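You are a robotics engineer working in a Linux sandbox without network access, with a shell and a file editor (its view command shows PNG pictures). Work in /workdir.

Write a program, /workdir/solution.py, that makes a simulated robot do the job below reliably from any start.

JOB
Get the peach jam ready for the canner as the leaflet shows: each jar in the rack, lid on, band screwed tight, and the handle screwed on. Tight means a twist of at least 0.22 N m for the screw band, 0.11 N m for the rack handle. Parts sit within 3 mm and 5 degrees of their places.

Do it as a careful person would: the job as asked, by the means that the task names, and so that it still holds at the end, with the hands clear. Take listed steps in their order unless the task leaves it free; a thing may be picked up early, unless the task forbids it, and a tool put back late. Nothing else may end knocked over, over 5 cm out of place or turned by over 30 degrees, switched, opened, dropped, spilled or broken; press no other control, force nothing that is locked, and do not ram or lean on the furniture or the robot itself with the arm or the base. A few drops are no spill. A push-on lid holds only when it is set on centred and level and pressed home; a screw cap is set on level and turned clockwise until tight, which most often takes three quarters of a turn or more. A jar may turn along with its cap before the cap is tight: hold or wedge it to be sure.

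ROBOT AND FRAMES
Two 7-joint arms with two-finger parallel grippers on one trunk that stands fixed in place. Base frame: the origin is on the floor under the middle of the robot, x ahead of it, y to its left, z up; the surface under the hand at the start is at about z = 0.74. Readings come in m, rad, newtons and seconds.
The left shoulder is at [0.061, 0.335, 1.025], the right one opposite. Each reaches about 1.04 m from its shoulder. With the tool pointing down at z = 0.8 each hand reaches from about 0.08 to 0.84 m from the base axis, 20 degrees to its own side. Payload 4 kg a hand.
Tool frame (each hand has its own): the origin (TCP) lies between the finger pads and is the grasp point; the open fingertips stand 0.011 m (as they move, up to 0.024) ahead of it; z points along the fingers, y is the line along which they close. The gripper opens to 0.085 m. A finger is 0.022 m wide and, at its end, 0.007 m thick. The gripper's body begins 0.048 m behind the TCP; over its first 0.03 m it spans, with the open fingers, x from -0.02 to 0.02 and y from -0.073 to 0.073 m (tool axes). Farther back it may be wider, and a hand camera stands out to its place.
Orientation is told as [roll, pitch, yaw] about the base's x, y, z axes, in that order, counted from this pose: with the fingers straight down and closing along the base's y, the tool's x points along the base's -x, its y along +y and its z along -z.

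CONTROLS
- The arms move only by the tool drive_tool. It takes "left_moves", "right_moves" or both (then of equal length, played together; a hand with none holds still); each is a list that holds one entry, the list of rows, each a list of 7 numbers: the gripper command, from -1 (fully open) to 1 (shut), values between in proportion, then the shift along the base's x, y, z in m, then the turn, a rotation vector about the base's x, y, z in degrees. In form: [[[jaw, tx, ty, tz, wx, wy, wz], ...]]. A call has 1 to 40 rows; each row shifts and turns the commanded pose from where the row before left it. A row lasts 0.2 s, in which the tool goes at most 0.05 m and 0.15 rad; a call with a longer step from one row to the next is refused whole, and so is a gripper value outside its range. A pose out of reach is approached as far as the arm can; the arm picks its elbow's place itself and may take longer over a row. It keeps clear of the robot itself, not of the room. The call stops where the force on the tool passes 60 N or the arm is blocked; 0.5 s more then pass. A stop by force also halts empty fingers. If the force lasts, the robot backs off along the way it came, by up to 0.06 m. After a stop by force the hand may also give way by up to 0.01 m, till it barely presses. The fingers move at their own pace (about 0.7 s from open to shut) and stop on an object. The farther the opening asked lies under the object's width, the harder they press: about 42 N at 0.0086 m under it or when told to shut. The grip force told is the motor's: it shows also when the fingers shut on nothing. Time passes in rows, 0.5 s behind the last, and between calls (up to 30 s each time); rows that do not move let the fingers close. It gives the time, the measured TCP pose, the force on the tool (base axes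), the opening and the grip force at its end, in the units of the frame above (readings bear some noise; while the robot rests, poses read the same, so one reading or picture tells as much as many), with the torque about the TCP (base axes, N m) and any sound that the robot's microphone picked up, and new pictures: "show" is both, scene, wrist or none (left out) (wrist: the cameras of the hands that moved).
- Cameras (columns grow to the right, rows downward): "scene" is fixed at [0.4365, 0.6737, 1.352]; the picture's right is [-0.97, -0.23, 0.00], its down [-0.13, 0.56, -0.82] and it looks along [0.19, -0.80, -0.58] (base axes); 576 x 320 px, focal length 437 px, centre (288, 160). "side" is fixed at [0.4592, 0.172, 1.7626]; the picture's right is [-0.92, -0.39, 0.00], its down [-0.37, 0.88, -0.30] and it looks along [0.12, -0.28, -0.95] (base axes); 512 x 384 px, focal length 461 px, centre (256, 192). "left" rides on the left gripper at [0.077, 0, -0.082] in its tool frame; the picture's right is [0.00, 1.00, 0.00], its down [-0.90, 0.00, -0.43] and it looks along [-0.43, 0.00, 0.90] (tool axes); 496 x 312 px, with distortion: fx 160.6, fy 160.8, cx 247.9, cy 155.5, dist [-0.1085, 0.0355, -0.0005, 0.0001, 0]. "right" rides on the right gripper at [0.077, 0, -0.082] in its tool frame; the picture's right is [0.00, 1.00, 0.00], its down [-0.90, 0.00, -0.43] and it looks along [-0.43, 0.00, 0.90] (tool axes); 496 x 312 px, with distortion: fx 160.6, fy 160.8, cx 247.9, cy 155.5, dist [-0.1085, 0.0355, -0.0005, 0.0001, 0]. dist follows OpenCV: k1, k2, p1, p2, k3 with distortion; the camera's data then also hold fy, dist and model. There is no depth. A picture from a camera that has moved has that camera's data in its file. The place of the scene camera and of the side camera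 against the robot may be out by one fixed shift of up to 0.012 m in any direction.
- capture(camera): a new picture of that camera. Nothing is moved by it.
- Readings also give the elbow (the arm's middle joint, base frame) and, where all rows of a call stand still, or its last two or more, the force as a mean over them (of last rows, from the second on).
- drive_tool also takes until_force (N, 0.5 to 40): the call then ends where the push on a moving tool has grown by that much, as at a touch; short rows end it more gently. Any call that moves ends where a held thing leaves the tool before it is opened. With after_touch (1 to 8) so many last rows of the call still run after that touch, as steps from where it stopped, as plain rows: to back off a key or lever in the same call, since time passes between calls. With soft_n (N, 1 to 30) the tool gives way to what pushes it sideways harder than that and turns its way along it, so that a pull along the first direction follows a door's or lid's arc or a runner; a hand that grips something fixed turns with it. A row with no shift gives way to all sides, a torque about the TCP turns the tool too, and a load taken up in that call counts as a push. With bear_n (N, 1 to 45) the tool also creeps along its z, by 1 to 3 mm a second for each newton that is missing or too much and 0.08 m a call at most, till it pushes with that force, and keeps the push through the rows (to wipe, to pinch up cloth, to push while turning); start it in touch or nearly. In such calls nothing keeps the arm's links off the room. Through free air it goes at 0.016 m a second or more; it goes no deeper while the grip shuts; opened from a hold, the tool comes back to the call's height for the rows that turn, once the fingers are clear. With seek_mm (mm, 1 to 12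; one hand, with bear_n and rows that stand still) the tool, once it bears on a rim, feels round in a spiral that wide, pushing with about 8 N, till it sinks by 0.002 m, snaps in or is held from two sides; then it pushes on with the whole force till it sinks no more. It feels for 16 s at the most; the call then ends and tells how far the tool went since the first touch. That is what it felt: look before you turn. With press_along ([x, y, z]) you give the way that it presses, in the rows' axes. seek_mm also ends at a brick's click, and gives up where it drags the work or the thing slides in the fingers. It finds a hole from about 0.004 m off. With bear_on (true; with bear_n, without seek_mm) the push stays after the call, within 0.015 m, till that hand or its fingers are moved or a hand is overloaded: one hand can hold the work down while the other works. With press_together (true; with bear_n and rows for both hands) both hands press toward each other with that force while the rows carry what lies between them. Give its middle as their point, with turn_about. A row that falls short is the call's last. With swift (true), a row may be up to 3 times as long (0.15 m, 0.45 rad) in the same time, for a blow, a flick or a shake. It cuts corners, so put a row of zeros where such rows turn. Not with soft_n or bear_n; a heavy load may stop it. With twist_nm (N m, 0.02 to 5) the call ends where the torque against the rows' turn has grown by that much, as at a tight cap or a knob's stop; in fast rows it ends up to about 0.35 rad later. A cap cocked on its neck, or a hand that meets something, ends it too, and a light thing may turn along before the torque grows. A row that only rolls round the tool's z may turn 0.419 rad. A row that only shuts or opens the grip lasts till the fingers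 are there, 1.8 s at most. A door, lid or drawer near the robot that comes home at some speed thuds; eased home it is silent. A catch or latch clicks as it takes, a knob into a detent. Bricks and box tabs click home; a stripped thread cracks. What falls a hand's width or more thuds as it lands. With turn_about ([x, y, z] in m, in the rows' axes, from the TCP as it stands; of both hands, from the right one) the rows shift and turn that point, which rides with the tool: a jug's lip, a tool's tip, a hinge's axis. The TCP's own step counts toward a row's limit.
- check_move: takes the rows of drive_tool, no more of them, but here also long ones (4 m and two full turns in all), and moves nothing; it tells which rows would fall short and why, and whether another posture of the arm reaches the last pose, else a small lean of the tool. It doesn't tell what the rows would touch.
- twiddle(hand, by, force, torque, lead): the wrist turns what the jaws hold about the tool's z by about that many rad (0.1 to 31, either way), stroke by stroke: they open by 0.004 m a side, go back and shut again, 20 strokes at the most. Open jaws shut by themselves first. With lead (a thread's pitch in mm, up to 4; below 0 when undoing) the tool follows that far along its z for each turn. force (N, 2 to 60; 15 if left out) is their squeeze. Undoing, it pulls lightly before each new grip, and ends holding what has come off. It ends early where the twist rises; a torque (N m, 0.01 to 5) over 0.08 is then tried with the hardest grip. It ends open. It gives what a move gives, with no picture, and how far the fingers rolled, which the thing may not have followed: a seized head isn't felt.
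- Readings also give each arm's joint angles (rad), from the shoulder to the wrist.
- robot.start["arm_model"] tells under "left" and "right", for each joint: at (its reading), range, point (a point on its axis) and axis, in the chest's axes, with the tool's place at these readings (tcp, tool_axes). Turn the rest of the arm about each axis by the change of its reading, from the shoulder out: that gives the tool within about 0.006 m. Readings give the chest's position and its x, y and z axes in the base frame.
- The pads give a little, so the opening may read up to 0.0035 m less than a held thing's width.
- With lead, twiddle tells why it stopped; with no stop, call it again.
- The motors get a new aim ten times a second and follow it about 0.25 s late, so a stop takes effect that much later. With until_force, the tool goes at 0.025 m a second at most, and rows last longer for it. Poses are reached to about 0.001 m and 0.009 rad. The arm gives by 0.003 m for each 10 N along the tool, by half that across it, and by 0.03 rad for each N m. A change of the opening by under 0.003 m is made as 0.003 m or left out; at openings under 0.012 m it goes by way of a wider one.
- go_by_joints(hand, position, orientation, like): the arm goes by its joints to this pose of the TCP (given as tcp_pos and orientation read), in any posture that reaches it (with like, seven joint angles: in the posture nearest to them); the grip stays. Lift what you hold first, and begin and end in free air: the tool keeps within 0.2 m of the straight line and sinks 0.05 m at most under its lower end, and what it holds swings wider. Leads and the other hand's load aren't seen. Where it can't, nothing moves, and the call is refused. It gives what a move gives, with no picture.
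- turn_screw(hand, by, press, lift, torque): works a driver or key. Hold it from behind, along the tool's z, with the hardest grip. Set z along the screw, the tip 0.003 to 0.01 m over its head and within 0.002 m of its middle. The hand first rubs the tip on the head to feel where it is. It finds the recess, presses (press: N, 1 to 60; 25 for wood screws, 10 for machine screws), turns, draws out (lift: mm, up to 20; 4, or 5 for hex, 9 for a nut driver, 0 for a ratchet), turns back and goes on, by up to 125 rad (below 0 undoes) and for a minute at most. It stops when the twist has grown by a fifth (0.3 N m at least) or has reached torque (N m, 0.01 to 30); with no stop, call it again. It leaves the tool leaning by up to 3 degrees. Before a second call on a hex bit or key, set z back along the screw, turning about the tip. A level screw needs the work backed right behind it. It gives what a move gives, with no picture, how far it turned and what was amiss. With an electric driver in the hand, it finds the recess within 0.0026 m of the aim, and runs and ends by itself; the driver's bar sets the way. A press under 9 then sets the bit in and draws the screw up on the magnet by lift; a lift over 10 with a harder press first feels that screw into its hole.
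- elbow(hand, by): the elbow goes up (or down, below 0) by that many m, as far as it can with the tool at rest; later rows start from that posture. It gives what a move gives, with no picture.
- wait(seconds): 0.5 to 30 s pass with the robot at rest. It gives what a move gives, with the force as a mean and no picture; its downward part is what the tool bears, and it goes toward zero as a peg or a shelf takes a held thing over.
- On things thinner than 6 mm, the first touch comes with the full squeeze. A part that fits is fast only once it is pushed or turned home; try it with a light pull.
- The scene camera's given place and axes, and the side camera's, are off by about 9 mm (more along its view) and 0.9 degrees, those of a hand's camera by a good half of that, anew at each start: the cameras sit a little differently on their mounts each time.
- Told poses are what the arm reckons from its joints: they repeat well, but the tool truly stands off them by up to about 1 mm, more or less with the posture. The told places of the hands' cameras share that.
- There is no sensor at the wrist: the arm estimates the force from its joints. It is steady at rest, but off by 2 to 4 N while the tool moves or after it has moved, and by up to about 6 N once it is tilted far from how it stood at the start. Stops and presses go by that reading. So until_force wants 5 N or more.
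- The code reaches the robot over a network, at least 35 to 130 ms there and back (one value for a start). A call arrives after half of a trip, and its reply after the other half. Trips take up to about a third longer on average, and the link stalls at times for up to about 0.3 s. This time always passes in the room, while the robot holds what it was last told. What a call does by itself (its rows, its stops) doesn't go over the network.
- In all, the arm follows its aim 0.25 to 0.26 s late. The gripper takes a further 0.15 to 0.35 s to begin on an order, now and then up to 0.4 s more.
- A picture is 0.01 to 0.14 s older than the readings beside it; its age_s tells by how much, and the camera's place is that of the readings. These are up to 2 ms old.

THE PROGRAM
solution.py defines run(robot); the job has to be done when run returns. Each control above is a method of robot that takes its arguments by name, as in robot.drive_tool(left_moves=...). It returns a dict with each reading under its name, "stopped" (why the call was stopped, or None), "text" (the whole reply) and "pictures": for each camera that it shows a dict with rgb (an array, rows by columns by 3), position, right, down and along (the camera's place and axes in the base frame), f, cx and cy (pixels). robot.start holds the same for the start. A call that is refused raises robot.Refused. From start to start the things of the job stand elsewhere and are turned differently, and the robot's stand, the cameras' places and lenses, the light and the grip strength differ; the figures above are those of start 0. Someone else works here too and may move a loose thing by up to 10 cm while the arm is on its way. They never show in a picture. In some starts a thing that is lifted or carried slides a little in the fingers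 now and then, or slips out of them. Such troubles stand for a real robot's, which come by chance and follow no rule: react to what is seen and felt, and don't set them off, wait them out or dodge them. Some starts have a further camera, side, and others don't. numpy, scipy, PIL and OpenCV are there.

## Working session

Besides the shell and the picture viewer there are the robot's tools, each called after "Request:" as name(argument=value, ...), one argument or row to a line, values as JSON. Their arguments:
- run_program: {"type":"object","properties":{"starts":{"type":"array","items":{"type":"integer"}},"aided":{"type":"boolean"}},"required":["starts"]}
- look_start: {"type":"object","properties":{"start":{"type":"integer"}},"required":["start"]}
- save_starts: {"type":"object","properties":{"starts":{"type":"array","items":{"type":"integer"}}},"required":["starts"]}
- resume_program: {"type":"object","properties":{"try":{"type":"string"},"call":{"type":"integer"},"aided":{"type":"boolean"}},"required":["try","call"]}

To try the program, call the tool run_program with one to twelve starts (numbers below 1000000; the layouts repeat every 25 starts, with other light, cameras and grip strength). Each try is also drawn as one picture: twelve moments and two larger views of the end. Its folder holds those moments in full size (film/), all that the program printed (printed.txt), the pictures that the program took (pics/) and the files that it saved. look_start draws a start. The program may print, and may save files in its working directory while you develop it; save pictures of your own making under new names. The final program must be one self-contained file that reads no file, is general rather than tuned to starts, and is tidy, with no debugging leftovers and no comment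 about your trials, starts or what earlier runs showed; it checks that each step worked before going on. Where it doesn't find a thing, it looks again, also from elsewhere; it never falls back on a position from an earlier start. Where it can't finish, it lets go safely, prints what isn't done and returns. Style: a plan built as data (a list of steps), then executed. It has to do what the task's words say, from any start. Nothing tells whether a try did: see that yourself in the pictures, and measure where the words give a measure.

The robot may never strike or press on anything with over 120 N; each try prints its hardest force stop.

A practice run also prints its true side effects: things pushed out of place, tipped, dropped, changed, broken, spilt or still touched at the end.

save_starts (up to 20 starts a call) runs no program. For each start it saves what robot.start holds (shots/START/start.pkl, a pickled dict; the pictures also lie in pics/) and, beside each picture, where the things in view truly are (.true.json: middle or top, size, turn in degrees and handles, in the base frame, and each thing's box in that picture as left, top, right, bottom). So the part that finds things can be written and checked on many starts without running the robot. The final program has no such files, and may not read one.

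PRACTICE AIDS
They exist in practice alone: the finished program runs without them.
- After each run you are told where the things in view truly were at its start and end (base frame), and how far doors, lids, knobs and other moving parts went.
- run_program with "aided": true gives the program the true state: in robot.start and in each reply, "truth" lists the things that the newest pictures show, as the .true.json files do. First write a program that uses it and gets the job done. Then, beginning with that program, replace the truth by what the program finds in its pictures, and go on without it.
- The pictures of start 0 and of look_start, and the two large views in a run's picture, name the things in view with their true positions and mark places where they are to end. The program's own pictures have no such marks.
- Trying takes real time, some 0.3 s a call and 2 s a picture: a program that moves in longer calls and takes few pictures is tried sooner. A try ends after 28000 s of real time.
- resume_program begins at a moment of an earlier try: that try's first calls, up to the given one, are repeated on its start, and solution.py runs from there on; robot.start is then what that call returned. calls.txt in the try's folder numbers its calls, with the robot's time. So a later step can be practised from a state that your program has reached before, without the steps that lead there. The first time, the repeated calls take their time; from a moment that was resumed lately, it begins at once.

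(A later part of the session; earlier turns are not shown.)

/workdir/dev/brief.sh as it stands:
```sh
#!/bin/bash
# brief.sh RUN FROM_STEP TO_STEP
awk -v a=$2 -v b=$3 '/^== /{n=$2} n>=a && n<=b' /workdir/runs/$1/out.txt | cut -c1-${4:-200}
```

Request:
run_program(
  starts=[23,24,102,103,111,125,131,145,147,110,107,113],
  aided=true,
)

```text
start 23: the program ran to its end; ended at 1451 s after 812 calls; force stops 0; side effects: none; picture: runs/032_start23/film.png
truly, at the start (base frame, m): small canning rack middle [0.67, 0.061, 0.757], turned -81.0 degrees; little peach jam jar middle [0.65, 0.345, 0.775], turned -90.0 degrees; flat canning lid middle [0.537, -0.122, 0.763], turned -90.0 degrees; little peach jam jar middle [0.65, 0.255, 0.775], turned -90.0 degrees; flat canning lid middle [0.537, -0.2, 0.763], turned -90.0 degrees; little peach jam jar middle [0.56, 0.345, 0.775], turned -90.0 degrees; flat canning lid middle [0.615, -0.122, 0.763], turned -90.0 degrees; little peach jam jar middle [0.56, 0.255, 0.775], turned -90.0 degrees; flat canning lid middle [0.615, -0.2, 0.763], turned -90.0 degrees; screw band middle [0.547, -0.374, 0.747], turned 138.0 degrees; screw band middle [0.615, -0.278, 0.755], turned -90.0 degrees; screw band middle [0.697, -0.109, 0.755], turned -104.0 degrees; screw band middle [0.693, -0.2, 0.755], turned -90.0 degrees; rack handle middle [0.759, -0.293, 0.757], turned -51.0 degrees; lid drying board middle [0.615, -0.2, 0.753], turned -90.0 degrees; blue enamel jar tray middle [0.605, 0.3, 0.745], turned -90.0 degrees
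truly, at the end (base frame, m): small canning rack middle [0.636, 0.059, 0.757], turned -82.0 degrees; little peach jam jar middle [0.588, 0.095, 0.78], turned 151.0 degrees; flat canning lid middle [0.683, 0.023, 0.811], turned 149.0 degrees; little peach jam jar middle [0.599, 0.011, 0.78], turned 156.0 degrees; flat canning lid middle [0.67, 0.106, 0.811], turned -180.0 degrees; little peach jam jar middle [0.671, 0.106, 0.78], turned 154.0 degrees; flat canning lid middle [0.588, 0.096, 0.811], turned 151.0 degrees; little peach jam jar middle [0.683, 0.023, 0.78], turned 151.0 degrees; flat canning lid middle [0.6, 0.011, 0.811], turned 157.0 degrees; screw band middle [0.671, 0.106, 0.807], turned -162.0 degrees; screw band middle [0.683, 0.023, 0.807], turned -34.0 degrees; screw band middle [0.599, 0.011, 0.807], turned -42.0 degrees; screw band middle [0.588, 0.095, 0.807], turned -34.0 degrees; rack handle middle [0.636, 0.059, 0.818], turned 127.0 degrees; blue enamel jar tray middle [0.605, 0.3, 0.745], turned -90.0 degrees; water bottle middle [0.6, 0.76, 0.906], turned 90.0 degrees
Trouble in 'set the far left lid in its place': there is no room to set the lid down.
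Trouble in 'set the far left band on its jar': there is no room to set the band down.
Trouble in 'set the far left band on its jar': the right hand does not get to its pose.
Trouble in 'screw the handle on': the handle does not go onto the stud.
The jars are ready for the canner.

start 24: the program ran to its end; ended at 1074 s after 603 calls; force stops 0; side effects: none; picture: runs/032_start24/film.png
truly, at the start (base frame, m): small canning rack middle [0.716, 0.076, 0.757], turned -78.0 degrees; little peach jam jar middle [0.657, 0.348, 0.775], turned -91.0 degrees; flat canning lid middle [0.597, -0.118, 0.763], turned -91.0 degrees; little peach jam jar middle [0.655, 0.258, 0.775], turned -91.0 degrees; flat canning lid middle [0.595, -0.196, 0.763], turned -91.0 degrees; little peach jam jar middle [0.566, 0.351, 0.775], turned -91.0 degrees; flat canning lid middle [0.675, -0.119, 0.763], turned -91.0 degrees; little peach jam jar middle [0.564, 0.26, 0.775], turned -91.0 degrees; flat canning lid middle [0.673, -0.197, 0.763], turned -91.0 degrees; screw band middle [0.594, -0.381, 0.747], turned -143.0 degrees; screw band middle [0.672, -0.275, 0.755], turned -91.0 degrees; screw band middle [0.753, -0.12, 0.755], turned -91.0 degrees; screw band middle [0.851, -0.206, 0.747], turned -180.0 degrees; rack handle middle [0.826, -0.287, 0.753], turned 155.0 degrees; lid drying board middle [0.673, -0.197, 0.753], turned -91.0 degrees; blue enamel jar tray middle [0.611, 0.304, 0.745], turned -91.0 degrees
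truly, at the end (base frame, m): small canning rack middle [0.678, 0.078, 0.757], turned -84.0 degrees; little peach jam jar middle [0.641, 0.032, 0.78], turned 149.0 degrees; flat canning lid middle [0.724, 0.041, 0.811], turned 147.0 degrees; little peach jam jar middle [0.631, 0.116, 0.78], turned 146.0 degrees; flat canning lid middle [0.715, 0.124, 0.811], turned 164.0 degrees; little peach jam jar middle [0.724, 0.041, 0.78], turned 148.0 degrees; flat canning lid middle [0.64, 0.031, 0.811], turned 148.0 degrees; little peach jam jar middle [0.715, 0.125, 0.78], turned 144.0 degrees; flat canning lid middle [0.631, 0.116, 0.811], turned 145.0 degrees; screw band middle [0.715, 0.125, 0.807], turned -91.0 degrees; screw band middle [0.724, 0.041, 0.807], turned -37.0 degrees; screw band middle [0.631, 0.116, 0.807], turned -39.0 degrees; screw band middle [0.641, 0.032, 0.807], turned -125.0 degrees; rack handle middle [0.678, 0.078, 0.818], turned 141.0 degrees; blue enamel jar tray middle [0.611, 0.304, 0.745], turned -91.0 degrees; lid middle [0.65, 0.76, 1.01], turned 90.0 degrees
The jars are ready for the canner.

start 102: the program ran to its end; ended at 1223 s after 695 calls; force stops 0; side effects: none; picture: runs/032_start102/film.png
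truly, at the start (base frame, m): small canning rack middle [0.723, 0.071, 0.757], turned -91.0 degrees; little peach jam jar middle [0.69, 0.345, 0.775], turned -91.0 degrees; flat canning lid middle [0.587, -0.122, 0.763], turned -90.0 degrees; little peach jam jar middle [0.688, 0.254, 0.775], turned -91.0 degrees; flat canning lid middle [0.587, -0.2, 0.763], turned -90.0 degrees; little peach jam jar middle [0.6, 0.347, 0.775], turned -91.0 degrees; flat canning lid middle [0.665, -0.122, 0.763], turned -90.0 degrees; little peach jam jar middle [0.598, 0.256, 0.775], turned -91.0 degrees; flat canning lid middle [0.665, -0.2, 0.763], turned -90.0 degrees; screw band middle [0.511, -0.31, 0.747], turned -128.0 degrees; screw band middle [0.665, -0.278, 0.755], turned -90.0 degrees; screw band middle [0.743, -0.122, 0.755], turned -90.0 degrees; screw band middle [0.743, -0.2, 0.755], turned -90.0 degrees; rack handle middle [0.811, -0.276, 0.758], turned -103.0 degrees; blue enamel jar tray middle [0.644, 0.301, 0.745], turned -91.0 degrees; lid drying board middle [0.665, -0.2, 0.753], turned -90.0 degrees
truly, at the end (base frame, m): small canning rack middle [0.693, 0.066, 0.757], turned -93.0 degrees; little peach jam jar middle [0.649, 0.026, 0.78], turned 145.0 degrees; flat canning lid middle [0.733, 0.021, 0.811], turned 149.0 degrees; little peach jam jar middle [0.654, 0.109, 0.78], turned 140.0 degrees; flat canning lid middle [0.738, 0.105, 0.811], turned 146.0 degrees; little peach jam jar middle [0.733, 0.021, 0.78], turned 144.0 degrees; flat canning lid middle [0.653, 0.109, 0.811], turned 148.0 degrees; little peach jam jar middle [0.738, 0.105, 0.78], turned 145.0 degrees; flat canning lid middle [0.649, 0.025, 0.811], turned 144.0 degrees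; screw band middle [0.738, 0.105, 0.807], turned -77.0 degrees; screw band middle [0.733, 0.021, 0.807], turned -37.0 degrees; screw band middle [0.649, 0.026, 0.807], turned -39.0 degrees; screw band middle [0.654, 0.109, 0.807], turned -8.0 degrees; rack handle middle [0.693, 0.066, 0.818], turned -61.0 degrees; blue enamel jar tray middle [0.644, 0.301, 0.745], turned -91.0 degrees; lid middle [0.65, 0.76, 1.01], turned 90.0 degrees
Trouble in 'lay the handle ready': the handle has slipped from the right hand.
The jars are ready for the canner.

start 103: the program ran to its end; ended at 1083 s after 586 calls; force stops 0; side effects: none; picture: runs/032_start103/film.png
truly, at the start (base frame, m): small canning rack middle [0.593, 0.116, 0.757], turned -97.0 degrees; little peach jam jar middle [0.6, 0.395, 0.775], turned -90.0 degrees; flat canning lid middle [0.487, -0.072, 0.763], turned -90.0 degrees; little peach jam jar middle [0.6, 0.305, 0.775], turned -90.0 degrees; flat canning lid middle [0.487, -0.15, 0.763], turned -90.0 degrees; little peach jam jar middle [0.51, 0.395, 0.775], turned -90.0 degrees; flat canning lid middle [0.565, -0.072, 0.763], turned -90.0 degrees; little peach jam jar middle [0.51, 0.305, 0.775], turned -90.0 degrees; flat canning lid middle [0.565, -0.15, 0.763], turned -90.0 degrees; screw band middle [0.397, -0.208, 0.747], turned 10.0 degrees; screw band middle [0.581, -0.242, 0.755], turned -101.0 degrees; screw band middle [0.643, -0.072, 0.755], turned -90.0 degrees; screw band middle [0.643, -0.15, 0.755], turned -90.0 degrees; rack handle middle [0.723, -0.236, 0.753], turned -30.0 degrees; lid drying board middle [0.565, -0.15, 0.753], turned -90.0 degrees; blue enamel jar tray middle [0.555, 0.35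, 0.745], turned -90.0 degrees
truly, at the end (base frame, m): small canning rack middle [0.601, 0.122, 0.757], turned -108.0 degrees; little peach jam jar middle [0.549, 0.094, 0.78], turned 143.0 degrees; flat canning lid middle [0.628, 0.069, 0.811], turned 142.0 degrees; little peach jam jar middle [0.573, 0.175, 0.78], turned 149.0 degrees; flat canning lid middle [0.654, 0.148, 0.811], turned 142.0 degrees; little peach jam jar middle [0.629, 0.069, 0.78], turned 114.0 degrees; flat canning lid middle [0.573, 0.174, 0.811], turned 149.0 degrees; little peach jam jar middle [0.654, 0.149, 0.78], turned 144.0 degrees; flat canning lid middle [0.548, 0.094, 0.811], turned 141.0 degrees; screw band middle [0.654, 0.149, 0.807], turned 59.0 degrees; screw band middle [0.629, 0.069, 0.807], turned -54.0 degrees; screw band middle [0.549, 0.094, 0.807], turned -45.0 degrees; screw band middle [0.573, 0.175, 0.807], turned -36.0 degrees; rack handle middle [0.601, 0.122, 0.818], turned 169.0 degrees; blue enamel jar tray middle [0.555, 0.35, 0.745], turned -90.0 degrees; water bottle middle [0.55, 0.81, 0.906], turned 90.0 degrees
The jars are ready for the canner.

start 111: the program ran to its end; ended at 1543 s after 895 calls; force stops 0; side effects: none; picture: runs/032_start111/film.png
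truly, at the start (base frame, m): small canning rack middle [0.716, 0.145, 0.757], turned -94.0 degrees; little peach jam jar middle [0.683, 0.449, 0.775], turned -85.0 degrees; flat canning lid middle [0.587, -0.022, 0.763], turned -90.0 degrees; little peach jam jar middle [0.691, 0.358, 0.775], turned -85.0 degrees; flat canning lid middle [0.587, -0.1, 0.763], turned -90.0 degrees; little peach jam jar middle [0.593, 0.441, 0.775], turned -85.0 degrees; flat canning lid middle [0.665, -0.022, 0.763], turned -90.0 degrees; little peach jam jar middle [0.601, 0.35, 0.775], turned -85.0 degrees; flat canning lid middle [0.665, -0.1, 0.763], turned -90.0 degrees; screw band middle [0.498, -0.169, 0.747], turned 68.0 degrees; screw band middle [0.665, -0.178, 0.755], turned -90.0 degrees; screw band middle [0.743, -0.022, 0.755], turned -90.0 degrees; screw band middle [0.743, -0.1, 0.755], turned -90.0 degrees; rack handle middle [0.742, -0.199, 0.757], turned -126.0 degrees; blue enamel jar tray middle [0.642, 0.4, 0.745], turned -85.0 degrees; lid drying board middle [0.665, -0.1, 0.753], turned -90.0 degrees
truly, at the end (base frame, m): small canning rack middle [0.685, 0.145, 0.757], turned -91.0 degrees; little peach jam jar middle [0.643, 0.187, 0.78], turned 158.0 degrees; flat canning lid middle [0.728, 0.186, 0.811], turned 153.0 degrees; little peach jam jar middle [0.641, 0.103, 0.78], turned 155.0 degrees; flat canning lid middle [0.727, 0.102, 0.811], turned 147.0 degrees; little peach jam jar middle [0.727, 0.186, 0.78], turned 158.0 degrees; flat canning lid middle [0.641, 0.104, 0.811], turned 148.0 degrees; little peach jam jar middle [0.727, 0.102, 0.78], turned 157.0 degrees; flat canning lid middle [0.643, 0.187, 0.811], turned 153.0 degrees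; screw band middle [0.727, 0.186, 0.807], turned 126.0 degrees; screw band middle [0.727, 0.102, 0.807], turned 38.0 degrees; screw band middle [0.643, 0.187, 0.807], turned -31.0 degrees; screw band middle [0.641, 0.103, 0.807], turned -35.0 degrees; rack handle middle [0.65, 0.149, 0.769], turned 123.0 degrees; lid drying board middle [0.665, -0.1, 0.753], turned -90.0 degrees; blue enamel jar tray middle [0.642, 0.4, 0.745], turned -85.0 degrees
Trouble in 'lay the handle ready': the handle has slipped from the right hand.
Trouble in 'screw the handle on': the handle does not stand on the stud.
Trouble in 'screw the handle on': the handle is not to be seen.
Trouble in 'screw the handle on': the handle is not to be seen.
Trouble in 'screw the handle on': the handle is not to be seen.
Trouble in 'screw the handle on': the handle is not to be seen.
Trouble in 'screw the handle on': the handle is not to be seen.

start 125: the program ran to its end; ended at 1177 s after 673 calls; force stops 0; side effects: none; picture: runs/032_start125/film.png
truly, at the start (base frame, m): small canning rack middle [0.716, -0.019, 0.757], turned -89.0 degrees; little peach jam jar middle [0.691, 0.24, 0.775], turned -90.0 degrees; flat canning lid middle [0.609, -0.21, 0.763], turned -96.0 degrees; little peach jam jar middle [0.69, 0.149, 0.775], turned -90.0 degrees; flat canning lid middle [0.601, -0.287, 0.763], turned -96.0 degrees; little peach jam jar middle [0.6, 0.24, 0.775], turned -90.0 degrees; flat canning lid middle [0.686, -0.218, 0.763], turned -96.0 degrees; little peach jam jar middle [0.6, 0.149, 0.775], turned -90.0 degrees; flat canning lid middle [0.678, -0.295, 0.763], turned -96.0 degrees; screw band middle [0.503, -0.353, 0.747], turned -112.0 degrees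; screw band middle [0.681, -0.378, 0.755], turned -138.0 degrees; screw band middle [0.764, -0.226, 0.755], turned -96.0 degrees; screw band middle [0.756, -0.304, 0.755], turned -96.0 degrees; rack handle middle [0.874, -0.391, 0.753], turned 172.0 degrees; lid drying board middle [0.678, -0.296, 0.753], turned -96.0 degrees; blue enamel jar tray middle [0.645, 0.195, 0.745], turned -90.0 degrees
truly, at the end (base frame, m): small canning rack middle [0.692, -0.022, 0.757], turned -93.0 degrees; little peach jam jar middle [0.652, 0.022, 0.78], turned 147.0 degrees; flat canning lid middle [0.732, -0.067, 0.811], turned 143.0 degrees; little peach jam jar middle [0.647, -0.062, 0.78], turned 166.0 degrees; flat canning lid middle [0.737, 0.018, 0.811], turned 155.0 degrees; little peach jam jar middle [0.732, -0.067, 0.78], turned 170.0 degrees; flat canning lid middle [0.647, -0.062, 0.811], turned 139.0 degrees; little peach jam jar middle [0.737, 0.018, 0.78], turned 142.0 degrees; flat canning lid middle [0.652, 0.022, 0.811], turned 139.0 degrees; screw band middle [0.737, 0.018, 0.807], turned -65.0 degrees; screw band middle [0.732, -0.067, 0.807], turned -82.0 degrees; screw band middle [0.647, -0.062, 0.807], turned -46.0 degrees; screw band middle [0.652, 0.022, 0.807], turned -44.0 degrees; rack handle middle [0.692, -0.022, 0.818], turned -80.0 degrees; lid drying board middle [0.678, -0.296, 0.753], turned -96.0 degrees; blue enamel jar tray middle [0.645, 0.195, 0.745], turned -90.0 degrees
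Trouble in 'set the far left lid in its place': there is no room to set the lid down.
The jars are ready for the canner.

start 131: the program ran to its end; ended at 1199 s after 678 calls; force stops 0; side effects: none; picture: runs/032_start131/film.png
truly, at the start (base frame, m): small canning rack middle [0.719, 0.029, 0.757], turned -87.0 degrees; little peach jam jar middle [0.696, 0.292, 0.775], turned -93.0 degrees; flat canning lid middle [0.587, -0.172, 0.763], turned -90.0 degrees; little peach jam jar middle [0.691, 0.201, 0.775], turned -93.0 degrees; flat canning lid middle [0.587, -0.25, 0.763], turned -90.0 degrees; little peach jam jar middle [0.606, 0.297, 0.775], turned -93.0 degrees; flat canning lid middle [0.665, -0.172, 0.763], turned -90.0 degrees; little peach jam jar middle [0.6, 0.207, 0.775], turned -93.0 degrees; flat canning lid middle [0.665, -0.25, 0.763], turned -90.0 degrees; screw band middle [0.51, -0.287, 0.747], turned 114.0 degrees; screw band middle [0.739, -0.34, 0.755], turned -116.0 degrees; screw band middle [0.743, -0.172, 0.755], turned -90.0 degrees; screw band middle [0.743, -0.25, 0.755], turned -90.0 degrees; rack handle middle [0.888, -0.328, 0.753], turned 144.0 degrees; lid drying board middle [0.665, -0.25, 0.753], turned -90.0 degrees; blue enamel jar tray middle [0.648, 0.249, 0.745], turned -93.0 degrees
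truly, at the end (base frame, m): small canning rack middle [0.69, 0.029, 0.757], turned -86.0 degrees; little peach jam jar middle [0.652, -0.015, 0.78], turned 146.0 degrees; flat canning lid middle [0.736, -0.011, 0.811], turned 153.0 degrees; little peach jam jar middle [0.646, 0.067, 0.78], turned 154.0 degrees; flat canning lid middle [0.729, 0.073, 0.811], turned 151.0 degrees; little peach jam jar middle [0.736, -0.011, 0.78], turned 150.0 degrees; flat canning lid middle [0.646, 0.066, 0.811], turned 158.0 degrees; little peach jam jar middle [0.73, 0.073, 0.78], turned 149.0 degrees; flat canning lid middle [0.652, -0.016, 0.811], turned 149.0 degrees; screw band middle [0.73, 0.073, 0.807], turned 165.0 degrees; screw band middle [0.736, -0.011, 0.807], turned -29.0 degrees; screw band middle [0.646, 0.067, 0.807], turned -16.0 degrees; screw band middle [0.652, -0.015, 0.807], turned -15.0 degrees; rack handle middle [0.69, 0.029, 0.818], turned 161.0 degrees; water bottle middle [0.65, 0.71, 0.906], turned 90.0 degrees; pill dish middle [0.37, 0.73, 0.81], turned 0.0 degrees
Trouble in 'lay the handle ready': the handle has slipped from the right hand.
The jars are ready for the canner.

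start 145: the program ran to its end; ended at 1117 s after 636 calls; force stops 0; side effects: none; picture: runs/032_start145/film.png
truly, at the start (base frame, m): small canning rack middle [0.694, 0.035, 0.757], turned -89.0 degrees; little peach jam jar middle [0.7, 0.295, 0.775], turned -90.0 degrees; flat canning lid middle [0.587, -0.172, 0.763], turned -90.0 degrees; little peach jam jar middle [0.7, 0.205, 0.775], turned -90.0 degrees; flat canning lid middle [0.587, -0.25, 0.763], turned -90.0 degrees; little peach jam jar middle [0.61, 0.295, 0.775], turned -90.0 degrees; flat canning lid middle [0.665, -0.172, 0.763], turned -90.0 degrees; little peach jam jar middle [0.61, 0.205, 0.775], turned -90.0 degrees; flat canning lid middle [0.665, -0.25, 0.763], turned -90.0 degrees; screw band middle [0.618, -0.433, 0.747], turned 147.0 degrees; screw band middle [0.665, -0.328, 0.755], turned -90.0 degrees; screw band middle [0.743, -0.172, 0.755], turned -90.0 degrees; screw band middle [0.83, -0.262, 0.747], turned 103.0 degrees; rack handle middle [0.673, -0.113, 0.758], turned -169.0 degrees; lid drying board middle [0.665, -0.25, 0.753], turned -90.0 degrees; blue enamel jar tray middle [0.655, 0.25, 0.745], turned -90.0 degrees
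truly, at the end (base frame, m): small canning rack middle [0.663, 0.034, 0.757], turned -96.0 degrees; little peach jam jar middle [0.625, 0.08, 0.78], turned 145.0 degrees; flat canning lid middle [0.709, 0.071, 0.811], turned 148.0 degrees; little peach jam jar middle [0.617, -0.003, 0.78], turned 151.0 degrees; flat canning lid middle [0.701, -0.012, 0.811], turned 144.0 degrees; little peach jam jar middle [0.701, -0.011, 0.78], turned 144.0 degrees; flat canning lid middle [0.625, 0.08, 0.811], turned 146.0 degrees; little peach jam jar middle [0.71, 0.072, 0.78], turned 147.0 degrees; flat canning lid middle [0.617, -0.003, 0.811], turned 147.0 degrees; screw band middle [0.709, 0.072, 0.807], turned -160.0 degrees; screw band middle [0.701, -0.011, 0.807], turned -40.0 degrees; screw band middle [0.625, 0.08, 0.807], turned -40.0 degrees; screw band middle [0.617, -0.003, 0.807], turned 157.0 degrees; rack handle middle [0.663, 0.034, 0.818], turned 167.0 degrees; water bottle middle [0.65, 0.71, 0.906], turned 90.0 degrees; blue enamel jar tray middle [0.655, 0.25, 0.745], turned -90.0 degrees
The jars are ready for the canner.

start 147: the program ran to its end; ended at 1215 s after 644 calls; force stops 0; side effects: none; picture: runs/032_start147/film.png
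truly, at the start (base frame, m): small canning rack middle [0.709, 0.119, 0.757], turned -91.0 degrees; little peach jam jar middle [0.683, 0.395, 0.775], turned -84.0 degrees; flat canning lid middle [0.591, -0.085, 0.763], turned -87.0 degrees; little peach jam jar middle [0.692, 0.305, 0.775], turned -84.0 degrees; flat canning lid middle [0.595, -0.163, 0.763], turned -87.0 degrees; little peach jam jar middle [0.593, 0.386, 0.775], turned -84.0 degrees; flat canning lid middle [0.669, -0.081, 0.763], turned -87.0 degrees; little peach jam jar middle [0.602, 0.296, 0.775], turned -84.0 degrees; flat canning lid middle [0.673, -0.159, 0.763], turned -87.0 degrees; screw band middle [0.493, -0.205, 0.747], turned -51.0 degrees; screw band middle [0.677, -0.237, 0.755], turned -87.0 degrees; screw band middle [0.747, -0.078, 0.755], turned -87.0 degrees; screw band middle [0.751, -0.155, 0.755], turned -87.0 degrees; rack handle middle [0.745, -0.009, 0.754], turned 98.0 degrees; blue enamel jar tray middle [0.643, 0.346, 0.745], turned -84.0 degrees; lid drying board middle [0.673, -0.159, 0.753], turned -87.0 degrees
truly, at the end (base frame, m): small canning rack middle [0.676, 0.122, 0.757], turned -90.0 degrees; little peach jam jar middle [0.634, 0.163, 0.78], turned 150.0 degrees; flat canning lid middle [0.716, 0.164, 0.811], turned 153.0 degrees; little peach jam jar middle [0.633, 0.08, 0.78], turned 152.0 degrees; flat canning lid middle [0.719, 0.08, 0.811], turned 168.0 degrees; little peach jam jar middle [0.717, 0.165, 0.78], turned 155.0 degrees; flat canning lid middle [0.633, 0.164, 0.811], turned 146.0 degrees; little peach jam jar middle [0.718, 0.08, 0.78], turned 163.0 degrees; flat canning lid middle [0.633, 0.08, 0.811], turned 148.0 degrees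; screw band middle [0.717, 0.165, 0.807], turned 7.0 degrees; screw band middle [0.718, 0.08, 0.807], turned -20.0 degrees; screw band middle [0.634, 0.163, 0.807], turned -37.0 degrees; screw band middle [0.633, 0.08, 0.807], turned -34.0 degrees; rack handle middle [0.676, 0.122, 0.818], turned 144.0 degrees; blue enamel jar tray middle [0.643, 0.346, 0.745], turned -84.0 degrees; water bottle middle [0.65, 0.81, 0.906], turned 90.0 degrees
Trouble in 'set the near left band on its jar': the fingers met something on their way round the band.
The jars are ready for the canner.

start 110: the program ran to its end; ended at 1093 s after 604 calls; force stops 0; side effects: none; picture: runs/032_start110/film.png
truly, at the start (base frame, m): small canning rack middle [0.704, 0.167, 0.757], turned -87.0 degrees; little peach jam jar middle [0.7, 0.445, 0.775], turned -90.0 degrees; flat canning lid middle [0.6, -0.023, 0.763], turned -92.0 degrees; little peach jam jar middle [0.7, 0.355, 0.775], turned -90.0 degrees; flat canning lid middle [0.597, -0.101, 0.763], turned -92.0 degrees; little peach jam jar middle [0.61, 0.445, 0.775], turned -90.0 degrees; flat canning lid middle [0.678, -0.025, 0.763], turned -92.0 degrees; little peach jam jar middle [0.61, 0.355, 0.775], turned -90.0 degrees; flat canning lid middle [0.675, -0.103, 0.763], turned -92.0 degrees; screw band middle [0.503, -0.211, 0.747], turned -156.0 degrees; screw band middle [0.746, -0.177, 0.755], turned -177.0 degrees; screw band middle [0.756, -0.028, 0.755], turned -92.0 degrees; screw band middle [0.753, -0.106, 0.755], turned -92.0 degrees; rack handle middle [0.814, -0.187, 0.757], turned -136.0 degrees; lid drying board middle [0.675, -0.103, 0.753], turned -92.0 degrees; blue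 enamel jar tray middle [0.655, 0.4, 0.745], turned -90.0 degrees
truly, at the end (base frame, m): small canning rack middle [0.673, 0.166, 0.757], turned -91.0 degrees; little peach jam jar middle [0.632, 0.207, 0.78], turned 148.0 degrees; flat canning lid middle [0.714, 0.123, 0.811], turned 146.0 degrees; little peach jam jar middle [0.631, 0.124, 0.78], turned 146.0 degrees; flat canning lid middle [0.716, 0.207, 0.811], turned 125.0 degrees; little peach jam jar middle [0.716, 0.207, 0.78], turned 152.0 degrees; flat canning lid middle [0.631, 0.124, 0.811], turned 144.0 degrees; little peach jam jar middle [0.714, 0.123, 0.78], turned 144.0 degrees; flat canning lid middle [0.631, 0.207, 0.811], turned 146.0 degrees; screw band middle [0.716, 0.207, 0.807], turned -110.0 degrees; screw band middle [0.714, 0.123, 0.807], turned -123.0 degrees; screw band middle [0.631, 0.124, 0.807], turned -40.0 degrees; screw band middle [0.632, 0.207, 0.807], turned 10.0 degrees; rack handle middle [0.673, 0.166, 0.818], turned 180.0 degrees; blue enamel jar tray middle [0.655, 0.4, 0.745], turned -90.0 degrees; water bottle middle [0.65, 0.86, 0.906], turned 90.0 degrees
The jars are ready for the canner.

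start 107: the program ran to its end; ended at 1130 s after 633 calls; force stops 0; side effects: none; picture: runs/032_start107/film.png
truly, at the start (base frame, m): small canning rack middle [0.623, 0.023, 0.757], turned -95.0 degrees; little peach jam jar middle [0.6, 0.295, 0.775], turned -90.0 degrees; flat canning lid middle [0.487, -0.172, 0.763], turned -90.0 degrees; little peach jam jar middle [0.6, 0.205, 0.775], turned -90.0 degrees; flat canning lid middle [0.487, -0.25, 0.763], turned -90.0 degrees; little peach jam jar middle [0.51, 0.295, 0.775], turned -90.0 degrees; flat canning lid middle [0.565, -0.172, 0.763], turned -90.0 degrees; little peach jam jar middle [0.51, 0.205, 0.775], turned -90.0 degrees; flat canning lid middle [0.565, -0.25, 0.763], turned -90.0 degrees; screw band middle [0.665, -0.408, 0.747], turned -77.0 degrees; screw band middle [0.545, -0.341, 0.755], turned -72.0 degrees; screw band middle [0.643, -0.172, 0.755], turned -90.0 degrees; screw band middle [0.643, -0.25, 0.755], turned -90.0 degrees; rack handle middle [0.711, -0.272, 0.758], turned 46.0 degrees; lid drying board middle [0.565, -0.25, 0.753], turned -90.0 degrees; blue enamel jar tray middle [0.555, 0.25, 0.745], turned -90.0 degrees
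truly, at the end (base frame, m): small canning rack middle [0.624, 0.027, 0.757], turned -97.0 degrees; little peach jam jar middle [0.577, -0.01, 0.78], turned 157.0 degrees; flat canning lid middle [0.661, -0.02, 0.811], turned 153.0 degrees; little peach jam jar middle [0.587, 0.074, 0.78], turned 150.0 degrees; flat canning lid middle [0.67, 0.065, 0.811], turned 147.0 degrees; little peach jam jar middle [0.67, 0.064, 0.78], turned 148.0 degrees; flat canning lid middle [0.587, 0.075, 0.811], turned 149.0 degrees; little peach jam jar middle [0.66, -0.02, 0.78], turned -177.0 degrees; flat canning lid middle [0.577, -0.01, 0.811], turned 155.0 degrees; screw band middle [0.577, -0.01, 0.807], turned -14.0 degrees; screw band middle [0.67, 0.064, 0.807], turned -17.0 degrees; screw band middle [0.587, 0.074, 0.807], turned -33.0 degrees; screw band middle [0.66, -0.02, 0.807], turned -31.0 degrees; rack handle middle [0.624, 0.027, 0.818], turned 172.0 degrees; lid middle [0.55, 0.71, 1.01], turned 90.0 degrees; water bottle middle [0.55, 0.71, 0.906], turned 90.0 degrees
Trouble in 'set the near left band on its jar': the band is not where it was.
The jars are ready for the canner.

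start 113: the program ran to its end; ended at 1142 s after 643 calls; force stops 0; side effects: none; picture: runs/032_start113/film.png
truly, at the start (base frame, m): small canning rack middle [0.695, 0.015, 0.757], turned -90.0 degrees; little peach jam jar middle [0.691, 0.295, 0.775], turned -85.0 degrees; flat canning lid middle [0.587, -0.172, 0.763], turned -90.0 degrees; little peach jam jar middle [0.699, 0.205, 0.775], turned -85.0 degrees; flat canning lid middle [0.587, -0.25, 0.763], turned -90.0 degrees; little peach jam jar middle [0.601, 0.288, 0.775], turned -85.0 degrees; flat canning lid middle [0.665, -0.172, 0.763], turned -90.0 degrees; little peach jam jar middle [0.608, 0.197, 0.775], turned -85.0 degrees; flat canning lid middle [0.665, -0.25, 0.763], turned -90.0 degrees; screw band middle [0.596, -0.421, 0.747], turned 176.0 degrees; screw band middle [0.72, -0.323, 0.755], turned -173.0 degrees; screw band middle [0.74, -0.172, 0.755], turned -91.0 degrees; screw band middle [0.743, -0.25, 0.755], turned -90.0 degrees; rack handle middle [0.809, -0.13, 0.757], turned 145.0 degrees; lid drying board middle [0.665, -0.25, 0.753], turned -90.0 degrees; blue enamel jar tray middle [0.65, 0.246, 0.745], turned -85.0 degrees
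truly, at the end (base frame, m): small canning rack middle [0.663, 0.016, 0.757], turned -97.0 degrees; little peach jam jar middle [0.617, -0.021, 0.78], turned 136.0 degrees; flat canning lid middle [0.71, 0.052, 0.811], turned 153.0 degrees; little peach jam jar middle [0.626, 0.063, 0.78], turned 148.0 degrees; flat canning lid middle [0.701, -0.032, 0.811], turned 143.0 degrees; little peach jam jar middle [0.711, 0.052, 0.78], turned 148.0 degrees; flat canning lid middle [0.626, 0.063, 0.811], turned 143.0 degrees; little peach jam jar middle [0.701, -0.032, 0.78], turned 144.0 degrees; flat canning lid middle [0.617, -0.022, 0.811], turned 145.0 degrees; screw band middle [0.711, 0.052, 0.807], turned -135.0 degrees; screw band middle [0.701, -0.032, 0.807], turned -120.0 degrees; screw band middle [0.626, 0.063, 0.807], turned -42.0 degrees; screw band middle [0.617, -0.021, 0.807], turned -22.0 degrees; rack handle middle [0.663, 0.016, 0.818], turned 98.0 degrees; water bottle middle [0.65, 0.71, 0.906], turned 90.0 degrees; pill dish middle [0.37, 0.73, 0.81], turned 0.0 degrees
Trouble in 'set the near left jar in its place': the jar has slipped from the left hand.
The jars are ready for the canner.
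```

```bash
cd /workdir; dev/brief.sh 032_start111 23 28 180 | grep -v "exact\|twist\|plan_tight" | head -48
```

```text
== 23 lay the handle ready call 475 t 755.8 cpu 65
     locate_handle see_handle #109 handle  shift [-1.1 -0.3 -0.5] err [0.1 -0.4 -0.3] lean 91/92
     take right [775.0 -152.5 757.7] [-217.   -0.   -1.] w 0.0159
   ! 484 stopped in row 10 (right hand): the held thing left the tool; the commanded pose is now the measured one
TROUBLE call 484 the handle has slipped from the right hand [('ready_handle', 2009), ('lay_handle_down', 1991), ('travel', 1318), ('check_load', 543)]
     right t 778.2 [ 0.5895 -0.1797  0.8135] [-270.    -0.4    2.8] F [-0.4  0.6  1.6] T [-0.05  0.   -0.08] w 0.0088 0.0 j [ 0.7  1.   0.8  1.4 -0.7  1.2 -1.3]
     survey board [ 0.6647 -0.1016  0.753 ] leaflet True missing [0, 0, 0, 0] h[694.5 -176.6]
     locate_handle see_handle #116 handle  shift [1.2 -1.3 -0.1] err [1.8 0.2 0.2] lean 87/87
== 24 tighten the far right band call 503 t 814.0 cpu 75
== 25 tighten the near right band call 531 t 860.3 cpu 76
== 26 tighten the near left band call 553 t 899.2 cpu 76
== 27 tighten the far left band call 575 t 939.0 cpu 77
     feel reach_round short [-1.4] right [-278.   36.    0.] F [-0.7 -0.5  1.1] w 0.0656
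== 28 screw the handle on call 600 t 983.1 cpu 77
     rack #117 shift [2.5 0.7] 0.1 err [1.2 -0.7]
     locate_handle see_handle #118 handle  shift [0.1 -0.1 0.0] err [1.9 -0.0 0.3] lean 87/87
     take right [695.8 -178.0 758.0] [-181.  -37.    0.] w 0.0068
     measure_held_handle see_held_handle #119 handle  shift [-1.9 -0.3 3.4] err [0.1 -0.9 0.1] lean 90/87
     measure_held_handle see_held_handle #120 handle  shift [-5.6 1.5 3.6] err [-0.4 -0.1 5.1] lean 5/3
     feel mount_handle short [4.3] right [-20.  58.   0.] F [-0.9 -0.8  3.4] w 0.0068
   ! 622 the right tool went since the first touch: [-0.0069, 0.0016, -0.0086]
   ! 622 stopped in row 6 (right hand): it sank and bears again, or is held from two sides; the commanded pose is now the measured one
     measure_held_handle see_held_handle #121 handle  shift [-3.6 1.4 -0.8] err [-0.5 -0.3 3.3] lean 3/4
     feel mount_handle short [2.8] right [-20.  61.   0.] F [-0.4 -1.   5.3] w 0.0068
   ! 632 the right tool went since the first touch: [0.0022, -0.0043, -0.0112]
   ! 632 stopped in row 6 (right hand): it sank and bears again, or is held from two sides; the commanded pose is now the measured one
     rack #122 shift [-1.5 -1.6] 0.2 err [-0.4 -2.3]
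     measure screw_handle #122 handle 0.32 NONE, prior err [34.6 -6.3 52.0] lean 0/80
TROUBLE call 637 the handle does not stand on the stud [('screw_handle', 2058)]
     left t 1056.8 [0.6321 0.1439 0.9119] [180.2 -25.4   0. ] F [-0.5  3.1 -1.1] T [-0.53 -0.16 -0.4 ] w 0.0853 0.2 j [ 0.4  0.6  0.1  1.6  0.3  0.5 -0.6]
     rack #123 shift [-0.4 0.6] -0.0 err [-0.8 -1.7]
     survey board [ 0.6653 -0.1011  0.753 ] leaflet True missing [0, 0, 0, 1] 
     rack #139 shift [1.0 -0.2] 0.1 err [0.2 -1.9]
TROUBLE call 680 the handle is not to be seen [('screw_handle', 2054), ('mount_handle', 2016), ('ready_handle', 2000), ('see_handle', 1961)]
     left t 1139.2 [0.6304 0.1441 0.9115] [179.7 -25.6  -0.3] F [-0.8  0.9 -0.3] T [-0.29 -0.28 -0.23] w 0.0853 0.0 j [ 0.5  0.6  0.2  1.7  0.2  0.5 -0.5]
     rack #140 shift [-0.9 -0.3] -0.1 err [-0.8 -2.1]
     survey board [ 0.6652 -0.1009  0.753 ] leaflet True missing [0, 0, 0, 1] 
     rack #156 shift [0.6 0.1] 0.0 err [-0.2 -2.0]
TROUBLE call 723 the handle is not to be seen [('screw_handle', 2054), ('mount_handle', 2016), ('ready_handle', 2000), ('see_handle', 1961)]
     left t 1219.9 [0.6297 0.1427 0.9117] [179.8 -25.3  -0.1] F [-0.6  1.7 -0.6] T [-0.55 -0.1  -0.3 ] w 0.0853 0.1 j [ 0.6  0.6  0.3  1.7  0.   0.5 -0.4]
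     rack #157 shift [-0.5 0.4] 0.0 err [-0.7 -1.6]
     survey board [ 0.666  -0.1003  0.753 ] leaflet True missing [0, 0, 0, 1] 
     rack #173 shift [0.9 -0.4] 0.1 err [0.3 -2.0]
TROUBLE call 766 the handle is not to be seen [('screw_handle', 2054), ('mount_handle', 2016), ('ready_handle', 2000), ('see_handle', 1961)]
     left t 1300.5 [0.6304 0.1439 0.912 ] [180.  -25.4  -0.3] F [ 0.8  0.6 -1.5] T [-0.21 -0.09 -0.25] w 0.0853 0.0 j [ 0.6  0.6  0.4  1.7 -0.1  0.5 -0.3]
     rack #174 shift [-1.1 0.5] -0.1 err [-0.8 -1.5]
     survey board [ 0.6651 -0.1015  0.753 ] leaflet True missing [0, 0, 0, 1] 
     rack #190 shift [0.6 -0.1] 0.0 err [-0.2 -1.6]
```

```bash
cd /workdir; dev/brief.sh 032_start23 11 11 180 | head -24; dev/brief.sh 032_start23 15 15 220 | head -44;  dev/brief.sh 032_start23 28 28 180 | grep -v "exact"
```

```text
== 11 set the far left lid in its place call 145 t 221.3 cpu 32
     measure see_part #42 lid 0.42 shift [0.2 -0.9 0.0] err [-1.0 0.9 0.0] lean 0/0
     measure_freely pick #43 lid 0.64 shift [0.5 -0.4 0.0] err [-0.5 0.5 0.0] lean 0/0
     take right [536.5 -199.5 761.0] [-170.   -9.    0.] w 0.05
TROUBLE call 154 there is no room to set the lid down [('fill', 1673), ('set_down', 1635)]
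     right t 236.9 [ 0.5326 -0.1996  0.8151] [-170.    -8.7    0.1] F [0.4 1.7 1.1] T [-0.34  0.02  0.02] w 0.05 17.1 j [ 0.4  0.6  0.2  1.8 -0.2  0.5  0.1]
     feel put_back short [0.1] right [-170.   -9.    0.] F [-1.6  0.5  2.2] w 0.05
     measure review #45 jar 0.93 shift [0.7 -0.5 0.0] err [-0.3 0.6 0.0] lean 0/0
     measure review #45 lid 0.70 NONE, prior err [52.1 232.1 48.0] lean 0/0
     measure review #46 jar 0.93 shift [0.6 -0.7 0.0] err [-0.3 0.4 0.0] lean 0/0
     measure review #46 lid 0.78 NONE, prior err [52.1 232.1 48.0] lean 0/0
     review ['jar'] []
     survey board [ 0.6136 -0.1996  0.753 ] leaflet True missing [0, 0, 0, 0] b[545.4 -372.8] b[613.9 -277.0] b[691.7 -199.8] l[613.1 -199.1] h[723.1 -248.0] l[535.5 -121.8] l[612.
     measure see_part #52 lid 0.43 shift [0.6 0.3 0.0] err [-1.0 1.2 0.0] lean 0/0
     exact reach_round right [-0.3 -0.5 0.1]0.3 [-0.5 0.1 0.4]0.3 [1.1 0.8 -0.5]0.4 [0.2 -0.7 0.5]0.4 j [ 0.5  0.7  0.2  1.9 -0.2  0.5 -0.1]
     measure_freely pick #53 lid 0.65 shift [0.2 -0.6 0.0] err [-0.7 0.6 0.0] lean 0/0
     take right [536.3 -200.4 761.0] [-180.   -9.    0.] w 0.0508
     measure see_seat #54 jar 0.81 shift [0.5 0.3 0.0] err [-0.7 0.0 0.0] lean 0/0
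     measure_freely line_up #55 lid 0.68 shift [-0.5 0.2 0.0] err [-1.5 0.1 0.2] lean 0/0
     feel lower short [0.6] right [-150.   -9.   -0.] F [-2.  -0.7  1.4] w 0.0508
     measure_freely lower #56 lid 0.51 shift [0.1 0.2 0.0] err [-0.6 0.2 -0.0] lean 0/0
     measure <genexpr> #57 lid 0.56 shift [-1.3 -0.9 0.0] err [-1.0 0.1 -0.0] lean 0/0
== 15 set the far left band on its jar call 280 t 385.0 cpu 59
     measure see_part #81 band 0.86 shift [0.7 -0.1 0.0] err [-0.9 1.1 0.0] lean 0/0
     measure_freely pick #82 band 0.85 shift [-0.4 -0.8 -0.9] err [-1.1 0.5 -0.9] lean 2/0
     take right [545.8 -373.7 740.0] [-140.   -9.    0.] w 0.0565
TROUBLE call 289 there is no room to set the band down [('fill', 1673), ('set_down', 1635)]
     right t 399.0 [ 0.5442 -0.3749  0.7978] [-139.8   -8.8    0.1] F [-0.7 -0.4 -0.7] T [ 0.15 -0.12 -0.02] w 0.0565 17.3 j [-0.2  0.7 -0.1  1.8 -0.1  0.6  1. ]
     feel put_back short [-0.4] right [-140.   -9.    0.] F [-1.7 -0.1  2.9] w 0.0565
     measure review #84 jar 0.63 NONE, prior err [0.1 0.5 0.0] lean 0/0
     measure review #84 lid 0.76 shift [0.5 0.1 0.0] err [0.3 0.8 -0.0] lean 0/0
     measure review #84 band 0.47 shift [1.5 2.4 0.0] err [-28.7 220.1 59.0] lean 0/0
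     measure review #85 jar 0.69 NONE, prior err [0.1 0.5 0.0] lean 0/0
     measure review #85 lid 0.57 shift [-0.1 -0.2 0.0] err [-0.3 0.4 -0.0] lean 0/0
     measure review #85 band 0.47 NONE, prior err [-30.2 217.6 59.0] lean 0/0
     review ['jar', 'lid'] []
     survey board [ 0.6129 -0.2003  0.753 ] leaflet True missing [0, 0, 0, 0] b[545.3 -372.8] b[614.0 -277.7] b[691.9 -199.8] h[726.9 -244.6] b[695.8 -109.2]
     measure see_part #91 band 0.88 shift [0.9 0.1 0.0] err [-0.8 0.3 0.0] lean 0/0
     measure_freely pick #92 band 0.82 shift [0.5 -0.7 0.0] err [-0.4 -0.4 0.0] lean 0/0
     take right [546.6 -373.4 740.0] [-230.   -9.   -0.] w 0.0565
     measure see_seat #93 lid 0.61 shift [-0.2 0.2 0.0] err [-0.3 0.4 -0.0] lean 0/0
     measure_freely line_up #94 band 0.73 shift [1.1 0.9 1.6] err [0.9 0.1 2.3] lean 2/0
     measure_freely line_up #95 band 0.77 shift [0.3 0.2 0.0] err [0.8 1.4 1.7] lean 0/2
     feel lower short [4.7] right [-150.   -7.    0.] F [-1.5  0.4  1. ] w 0.0565
     measure_freely lower #96 band 0.78 shift [-0.2 0.1 1.5] err [-1.1 0.1 -1.5] lean 7/8
     lower False off [-1.0 -0.1 4.7] F [-2.4 -1.1  7.5]
     measure_freely line_up #97 band 0.82 shift [0.4 0.2 -1.0] err [0.2 0.8 1.3] lean 8/8
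   ! 342 right hand out of reach, approached as far as the arm can: row 2 (row 2: joint 4 at its end (1 is at the shoulder); short by 0.003 m and 0.07 rad)
   ! 343 right hand out of reach, approached as far as the arm can: row 1 (row 1: joint 4 at its end (1 is at the shoulder); short by 0.005 m and 0.07 rad)
   ! 344 right hand out of reach, approached as far as the arm can: row 1 (row 1: joint 4 at its end (1 is at the shoulder); short by 0.005 m and 0.07 rad)
   ! 345 right hand out of reach, approached as far as the arm can: row 1 (row 1: joint 4 at its end (1 is at the shoulder); short by 0.006 m and 0.07 rad)
   ! 346 right hand out of reach, approached as far as the arm can: row 1 (row 1: joint 4 at its end (1 is at the shoulder); short by 0.007 m and 0.052 rad)
     exact line_up right [-2.3 -2.3 -1.4]3.9 [-3.4 -2.4 -0.9]3.8 [-3.7 -2.7 -0.8]3.7 [-4.5 -3.6 -0.9]3.5 [-5.6 -4.1 -2.0]3.3 j [ 0.6  1.4  0.2  0.  -0.2  1.7 -0.1]
TROUBLE call 346 the right hand does not get to its pose [('fill', 1673), ('set_down', 1639), ('seat_load', 1629), ('<genexpr>', 1629), ('line_up', 1602)]
     right t 480.6 [0.6596 0.1033 0.8439] [-150.3   -3.    -0.1] F [-2.3  0.7  0.5] T [-0.09 -0.22  0.12] w 0.0565 16.8 j [ 0.6  1.4  0.2  0.  -0.2  1.7 -0.1]
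     feel put_back short [-0.1] right [-230.   -9.    0.] F [-0.8  0.1  2.4] w 0.0561
     measure review #99 jar 0.73 NONE, prior err [-0.7 -0.1 0.0] lean 0/0
     measure review #99 lid 0.78 shift [0.2 0.6 0.0] err [0.6 0.5 -0.0] lean 0/0
     measure review #99 band 0.38 NONE, prior err [-29.7 217.9 59.0] lean 0/0
     measure review #100 jar 0.74 NONE, prior err [-0.7 -0.1 0.0] lean 0/0
     measure review #100 lid 0.62 shift [-0.4 0.1 0.0] err [-0.1 -0.0 -0.0] lean 0/0
     measure review #100 band 0.45 NONE, prior err [-29.7 217.9 59.0] lean 0/0
     review ['jar', 'lid'] []
     survey board [ 0.6123 -0.1995  0.753 ] leaflet True missing [0, 0, 0, 0] b[613.9 -277.3] h[726.5 -244.6] b[691.9 -199.0] b[546.0 -372.4] b[694.4 -109.0]
     measure see_part #106 band 0.84 shift [1.0 -0.4 0.0] err [-1.1 0.2 0.0] lean 0/0
     measure_freely pick #107 band 0.84 shift [0.5 0.3 0.0] err [-0.6 0.5 0.0] lean 0/0
== 28 screw the handle on call 696 t 1130.0 cpu 106
     rack #144 shift [2.6 0.6] -0.1 err [-0.5 -0.4]
     locate_handle see_handle #145 handle  shift [-0.1 -0.1 0.1] err [0.3 -0.6 0.2] lean 87/87
     take right [641.2 -279.5 757.9] [-181.  -37.   -0.] w 0.0067
     measure_held_handle see_held_handle #146 handle  shift [-1.2 0.1 3.4] err [-1.2 0.5 -0.0] lean 90/87
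     measure_held_handle see_held_handle #147 handle  shift [-2.2 1.3 1.4] err [-1.0 -0.7 4.0] lean 2/3
     feel mount_handle short [3.3] right [-30.  55.   0.] F [-2.  -0.5  2.6] w 0.0067
   ! 719 the right tool went since the first touch: [-0.0047, 0.0009, -0.0078]
   ! 719 stopped in row 6 (right hand): it sank and bears again, or is held from two sides; the commanded pose is now the measured one
     measure_held_handle see_held_handle #148 handle  shift [-1.3 0.8 0.9] err [-0.8 0.3 4.2] lean 1/5
     feel mount_handle short [4.0] right [-30.  56.   0.] F [-1.  -1.3  1.7] w 0.0067
   ! 729 the right tool went since the first touch: [-0.0003, 0.0012, -0.0087]
   ! 729 stopped in row 6 (right hand): it sank and bears again, or is held from two sides; the commanded pose is now the measured one
     measure_held_handle see_held_handle #149 handle  NONE, prior err [0.1 -0.3 5.6] lean 0/0
     feel mount_handle short [-3.7] right [-30.  56.   0.] F [-1.7 -0.2 -8.7] w 0.0067
   ! 740 the right tool went since the first touch: [-0.0023, 0.0054, 0.0352]
TROUBLE call 741 the handle does not go onto the stud [('screw_handle', 2054), ('mount_handle', 2038)]
     right t 1220.7 [0.6245 0.0745 0.8958] [-29.9  56.5   0.1] F [-1.2 -0.4  0.3] T [-0.38 -0.34  0.39] w 0.0067 29.5 j [ 0.9  1.1 -0.2  1.1  1.2  1.3  1.1]
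     feel lay_handle_down short [0.8] right [-180.  -31.   -0.] F [-2.   1.3  1.5] w 0.0067
     rack #150 shift [0.1 -2.7] 0.6 err [-0.4 -0.1]
     survey board [ 0.6138 -0.2003  0.753 ] leaflet True missing [0, 0, 0, 0] h[640.1 -278.5]
     locate_handle see_handle #157 handle  shift [3.3 1.7 -0.0] err [0.5 0.2 0.2] lean 87/87
     take right [643.4 -276.8 757.9] [-180.  -37.   -0.] w 0.0067
     measure_held_handle see_held_handle #158 handle  shift [-2.2 -0.2 5.5] err [-1.9 0.1 0.8] lean 91/87
     measure_held_handle see_held_handle #159 handle  shift [-0.1 -0.2 0.8] err [-0.0 -0.1 4.6] lean 0/4
     feel mount_handle short [3.3] right [-30.  55.  -0.] F [-0.8 -0.7  1.8] w 0.0067
   ! 784 the right tool went since the first touch: [0.0021, 0.0047, -0.0011]
     measure_held_handle see_held_handle #160 handle  NONE, prior err [-0.1 -0.4 3.6] lean 0/2
     feel mount_handle short [2.2] right [-30.  55.   0.] F [-2.1 -1.8  2.2] w 0.0067
   ! 794 the right tool went since the first touch: [-0.003, 0.0007, -0.0081]
   ! 794 stopped in row 6 (right hand): it sank and bears again, or is held from two sides; the commanded pose is now the measured one
     rack #161 shift [-3.1 1.5] -0.2 err [0.0 -0.1]
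     measure screw_handle #161 handle 0.76 shift [-0.0 -0.3 0.0] err [-0.0 -0.3 0.0] lean 0/0
   ! 805 fingers rolled: 7.994
   ! 806 fingers rolled: 7.994
   ! 807 fingers rolled: 2.129
   ! 807 stopped: the twist at the wrist rose to the torque asked for
     turn_knob True [('g rack', [0.636, 0.059, 0.757], -82.0), ('handle', [0.636, 0.059, 0.818], 127.0)]
```

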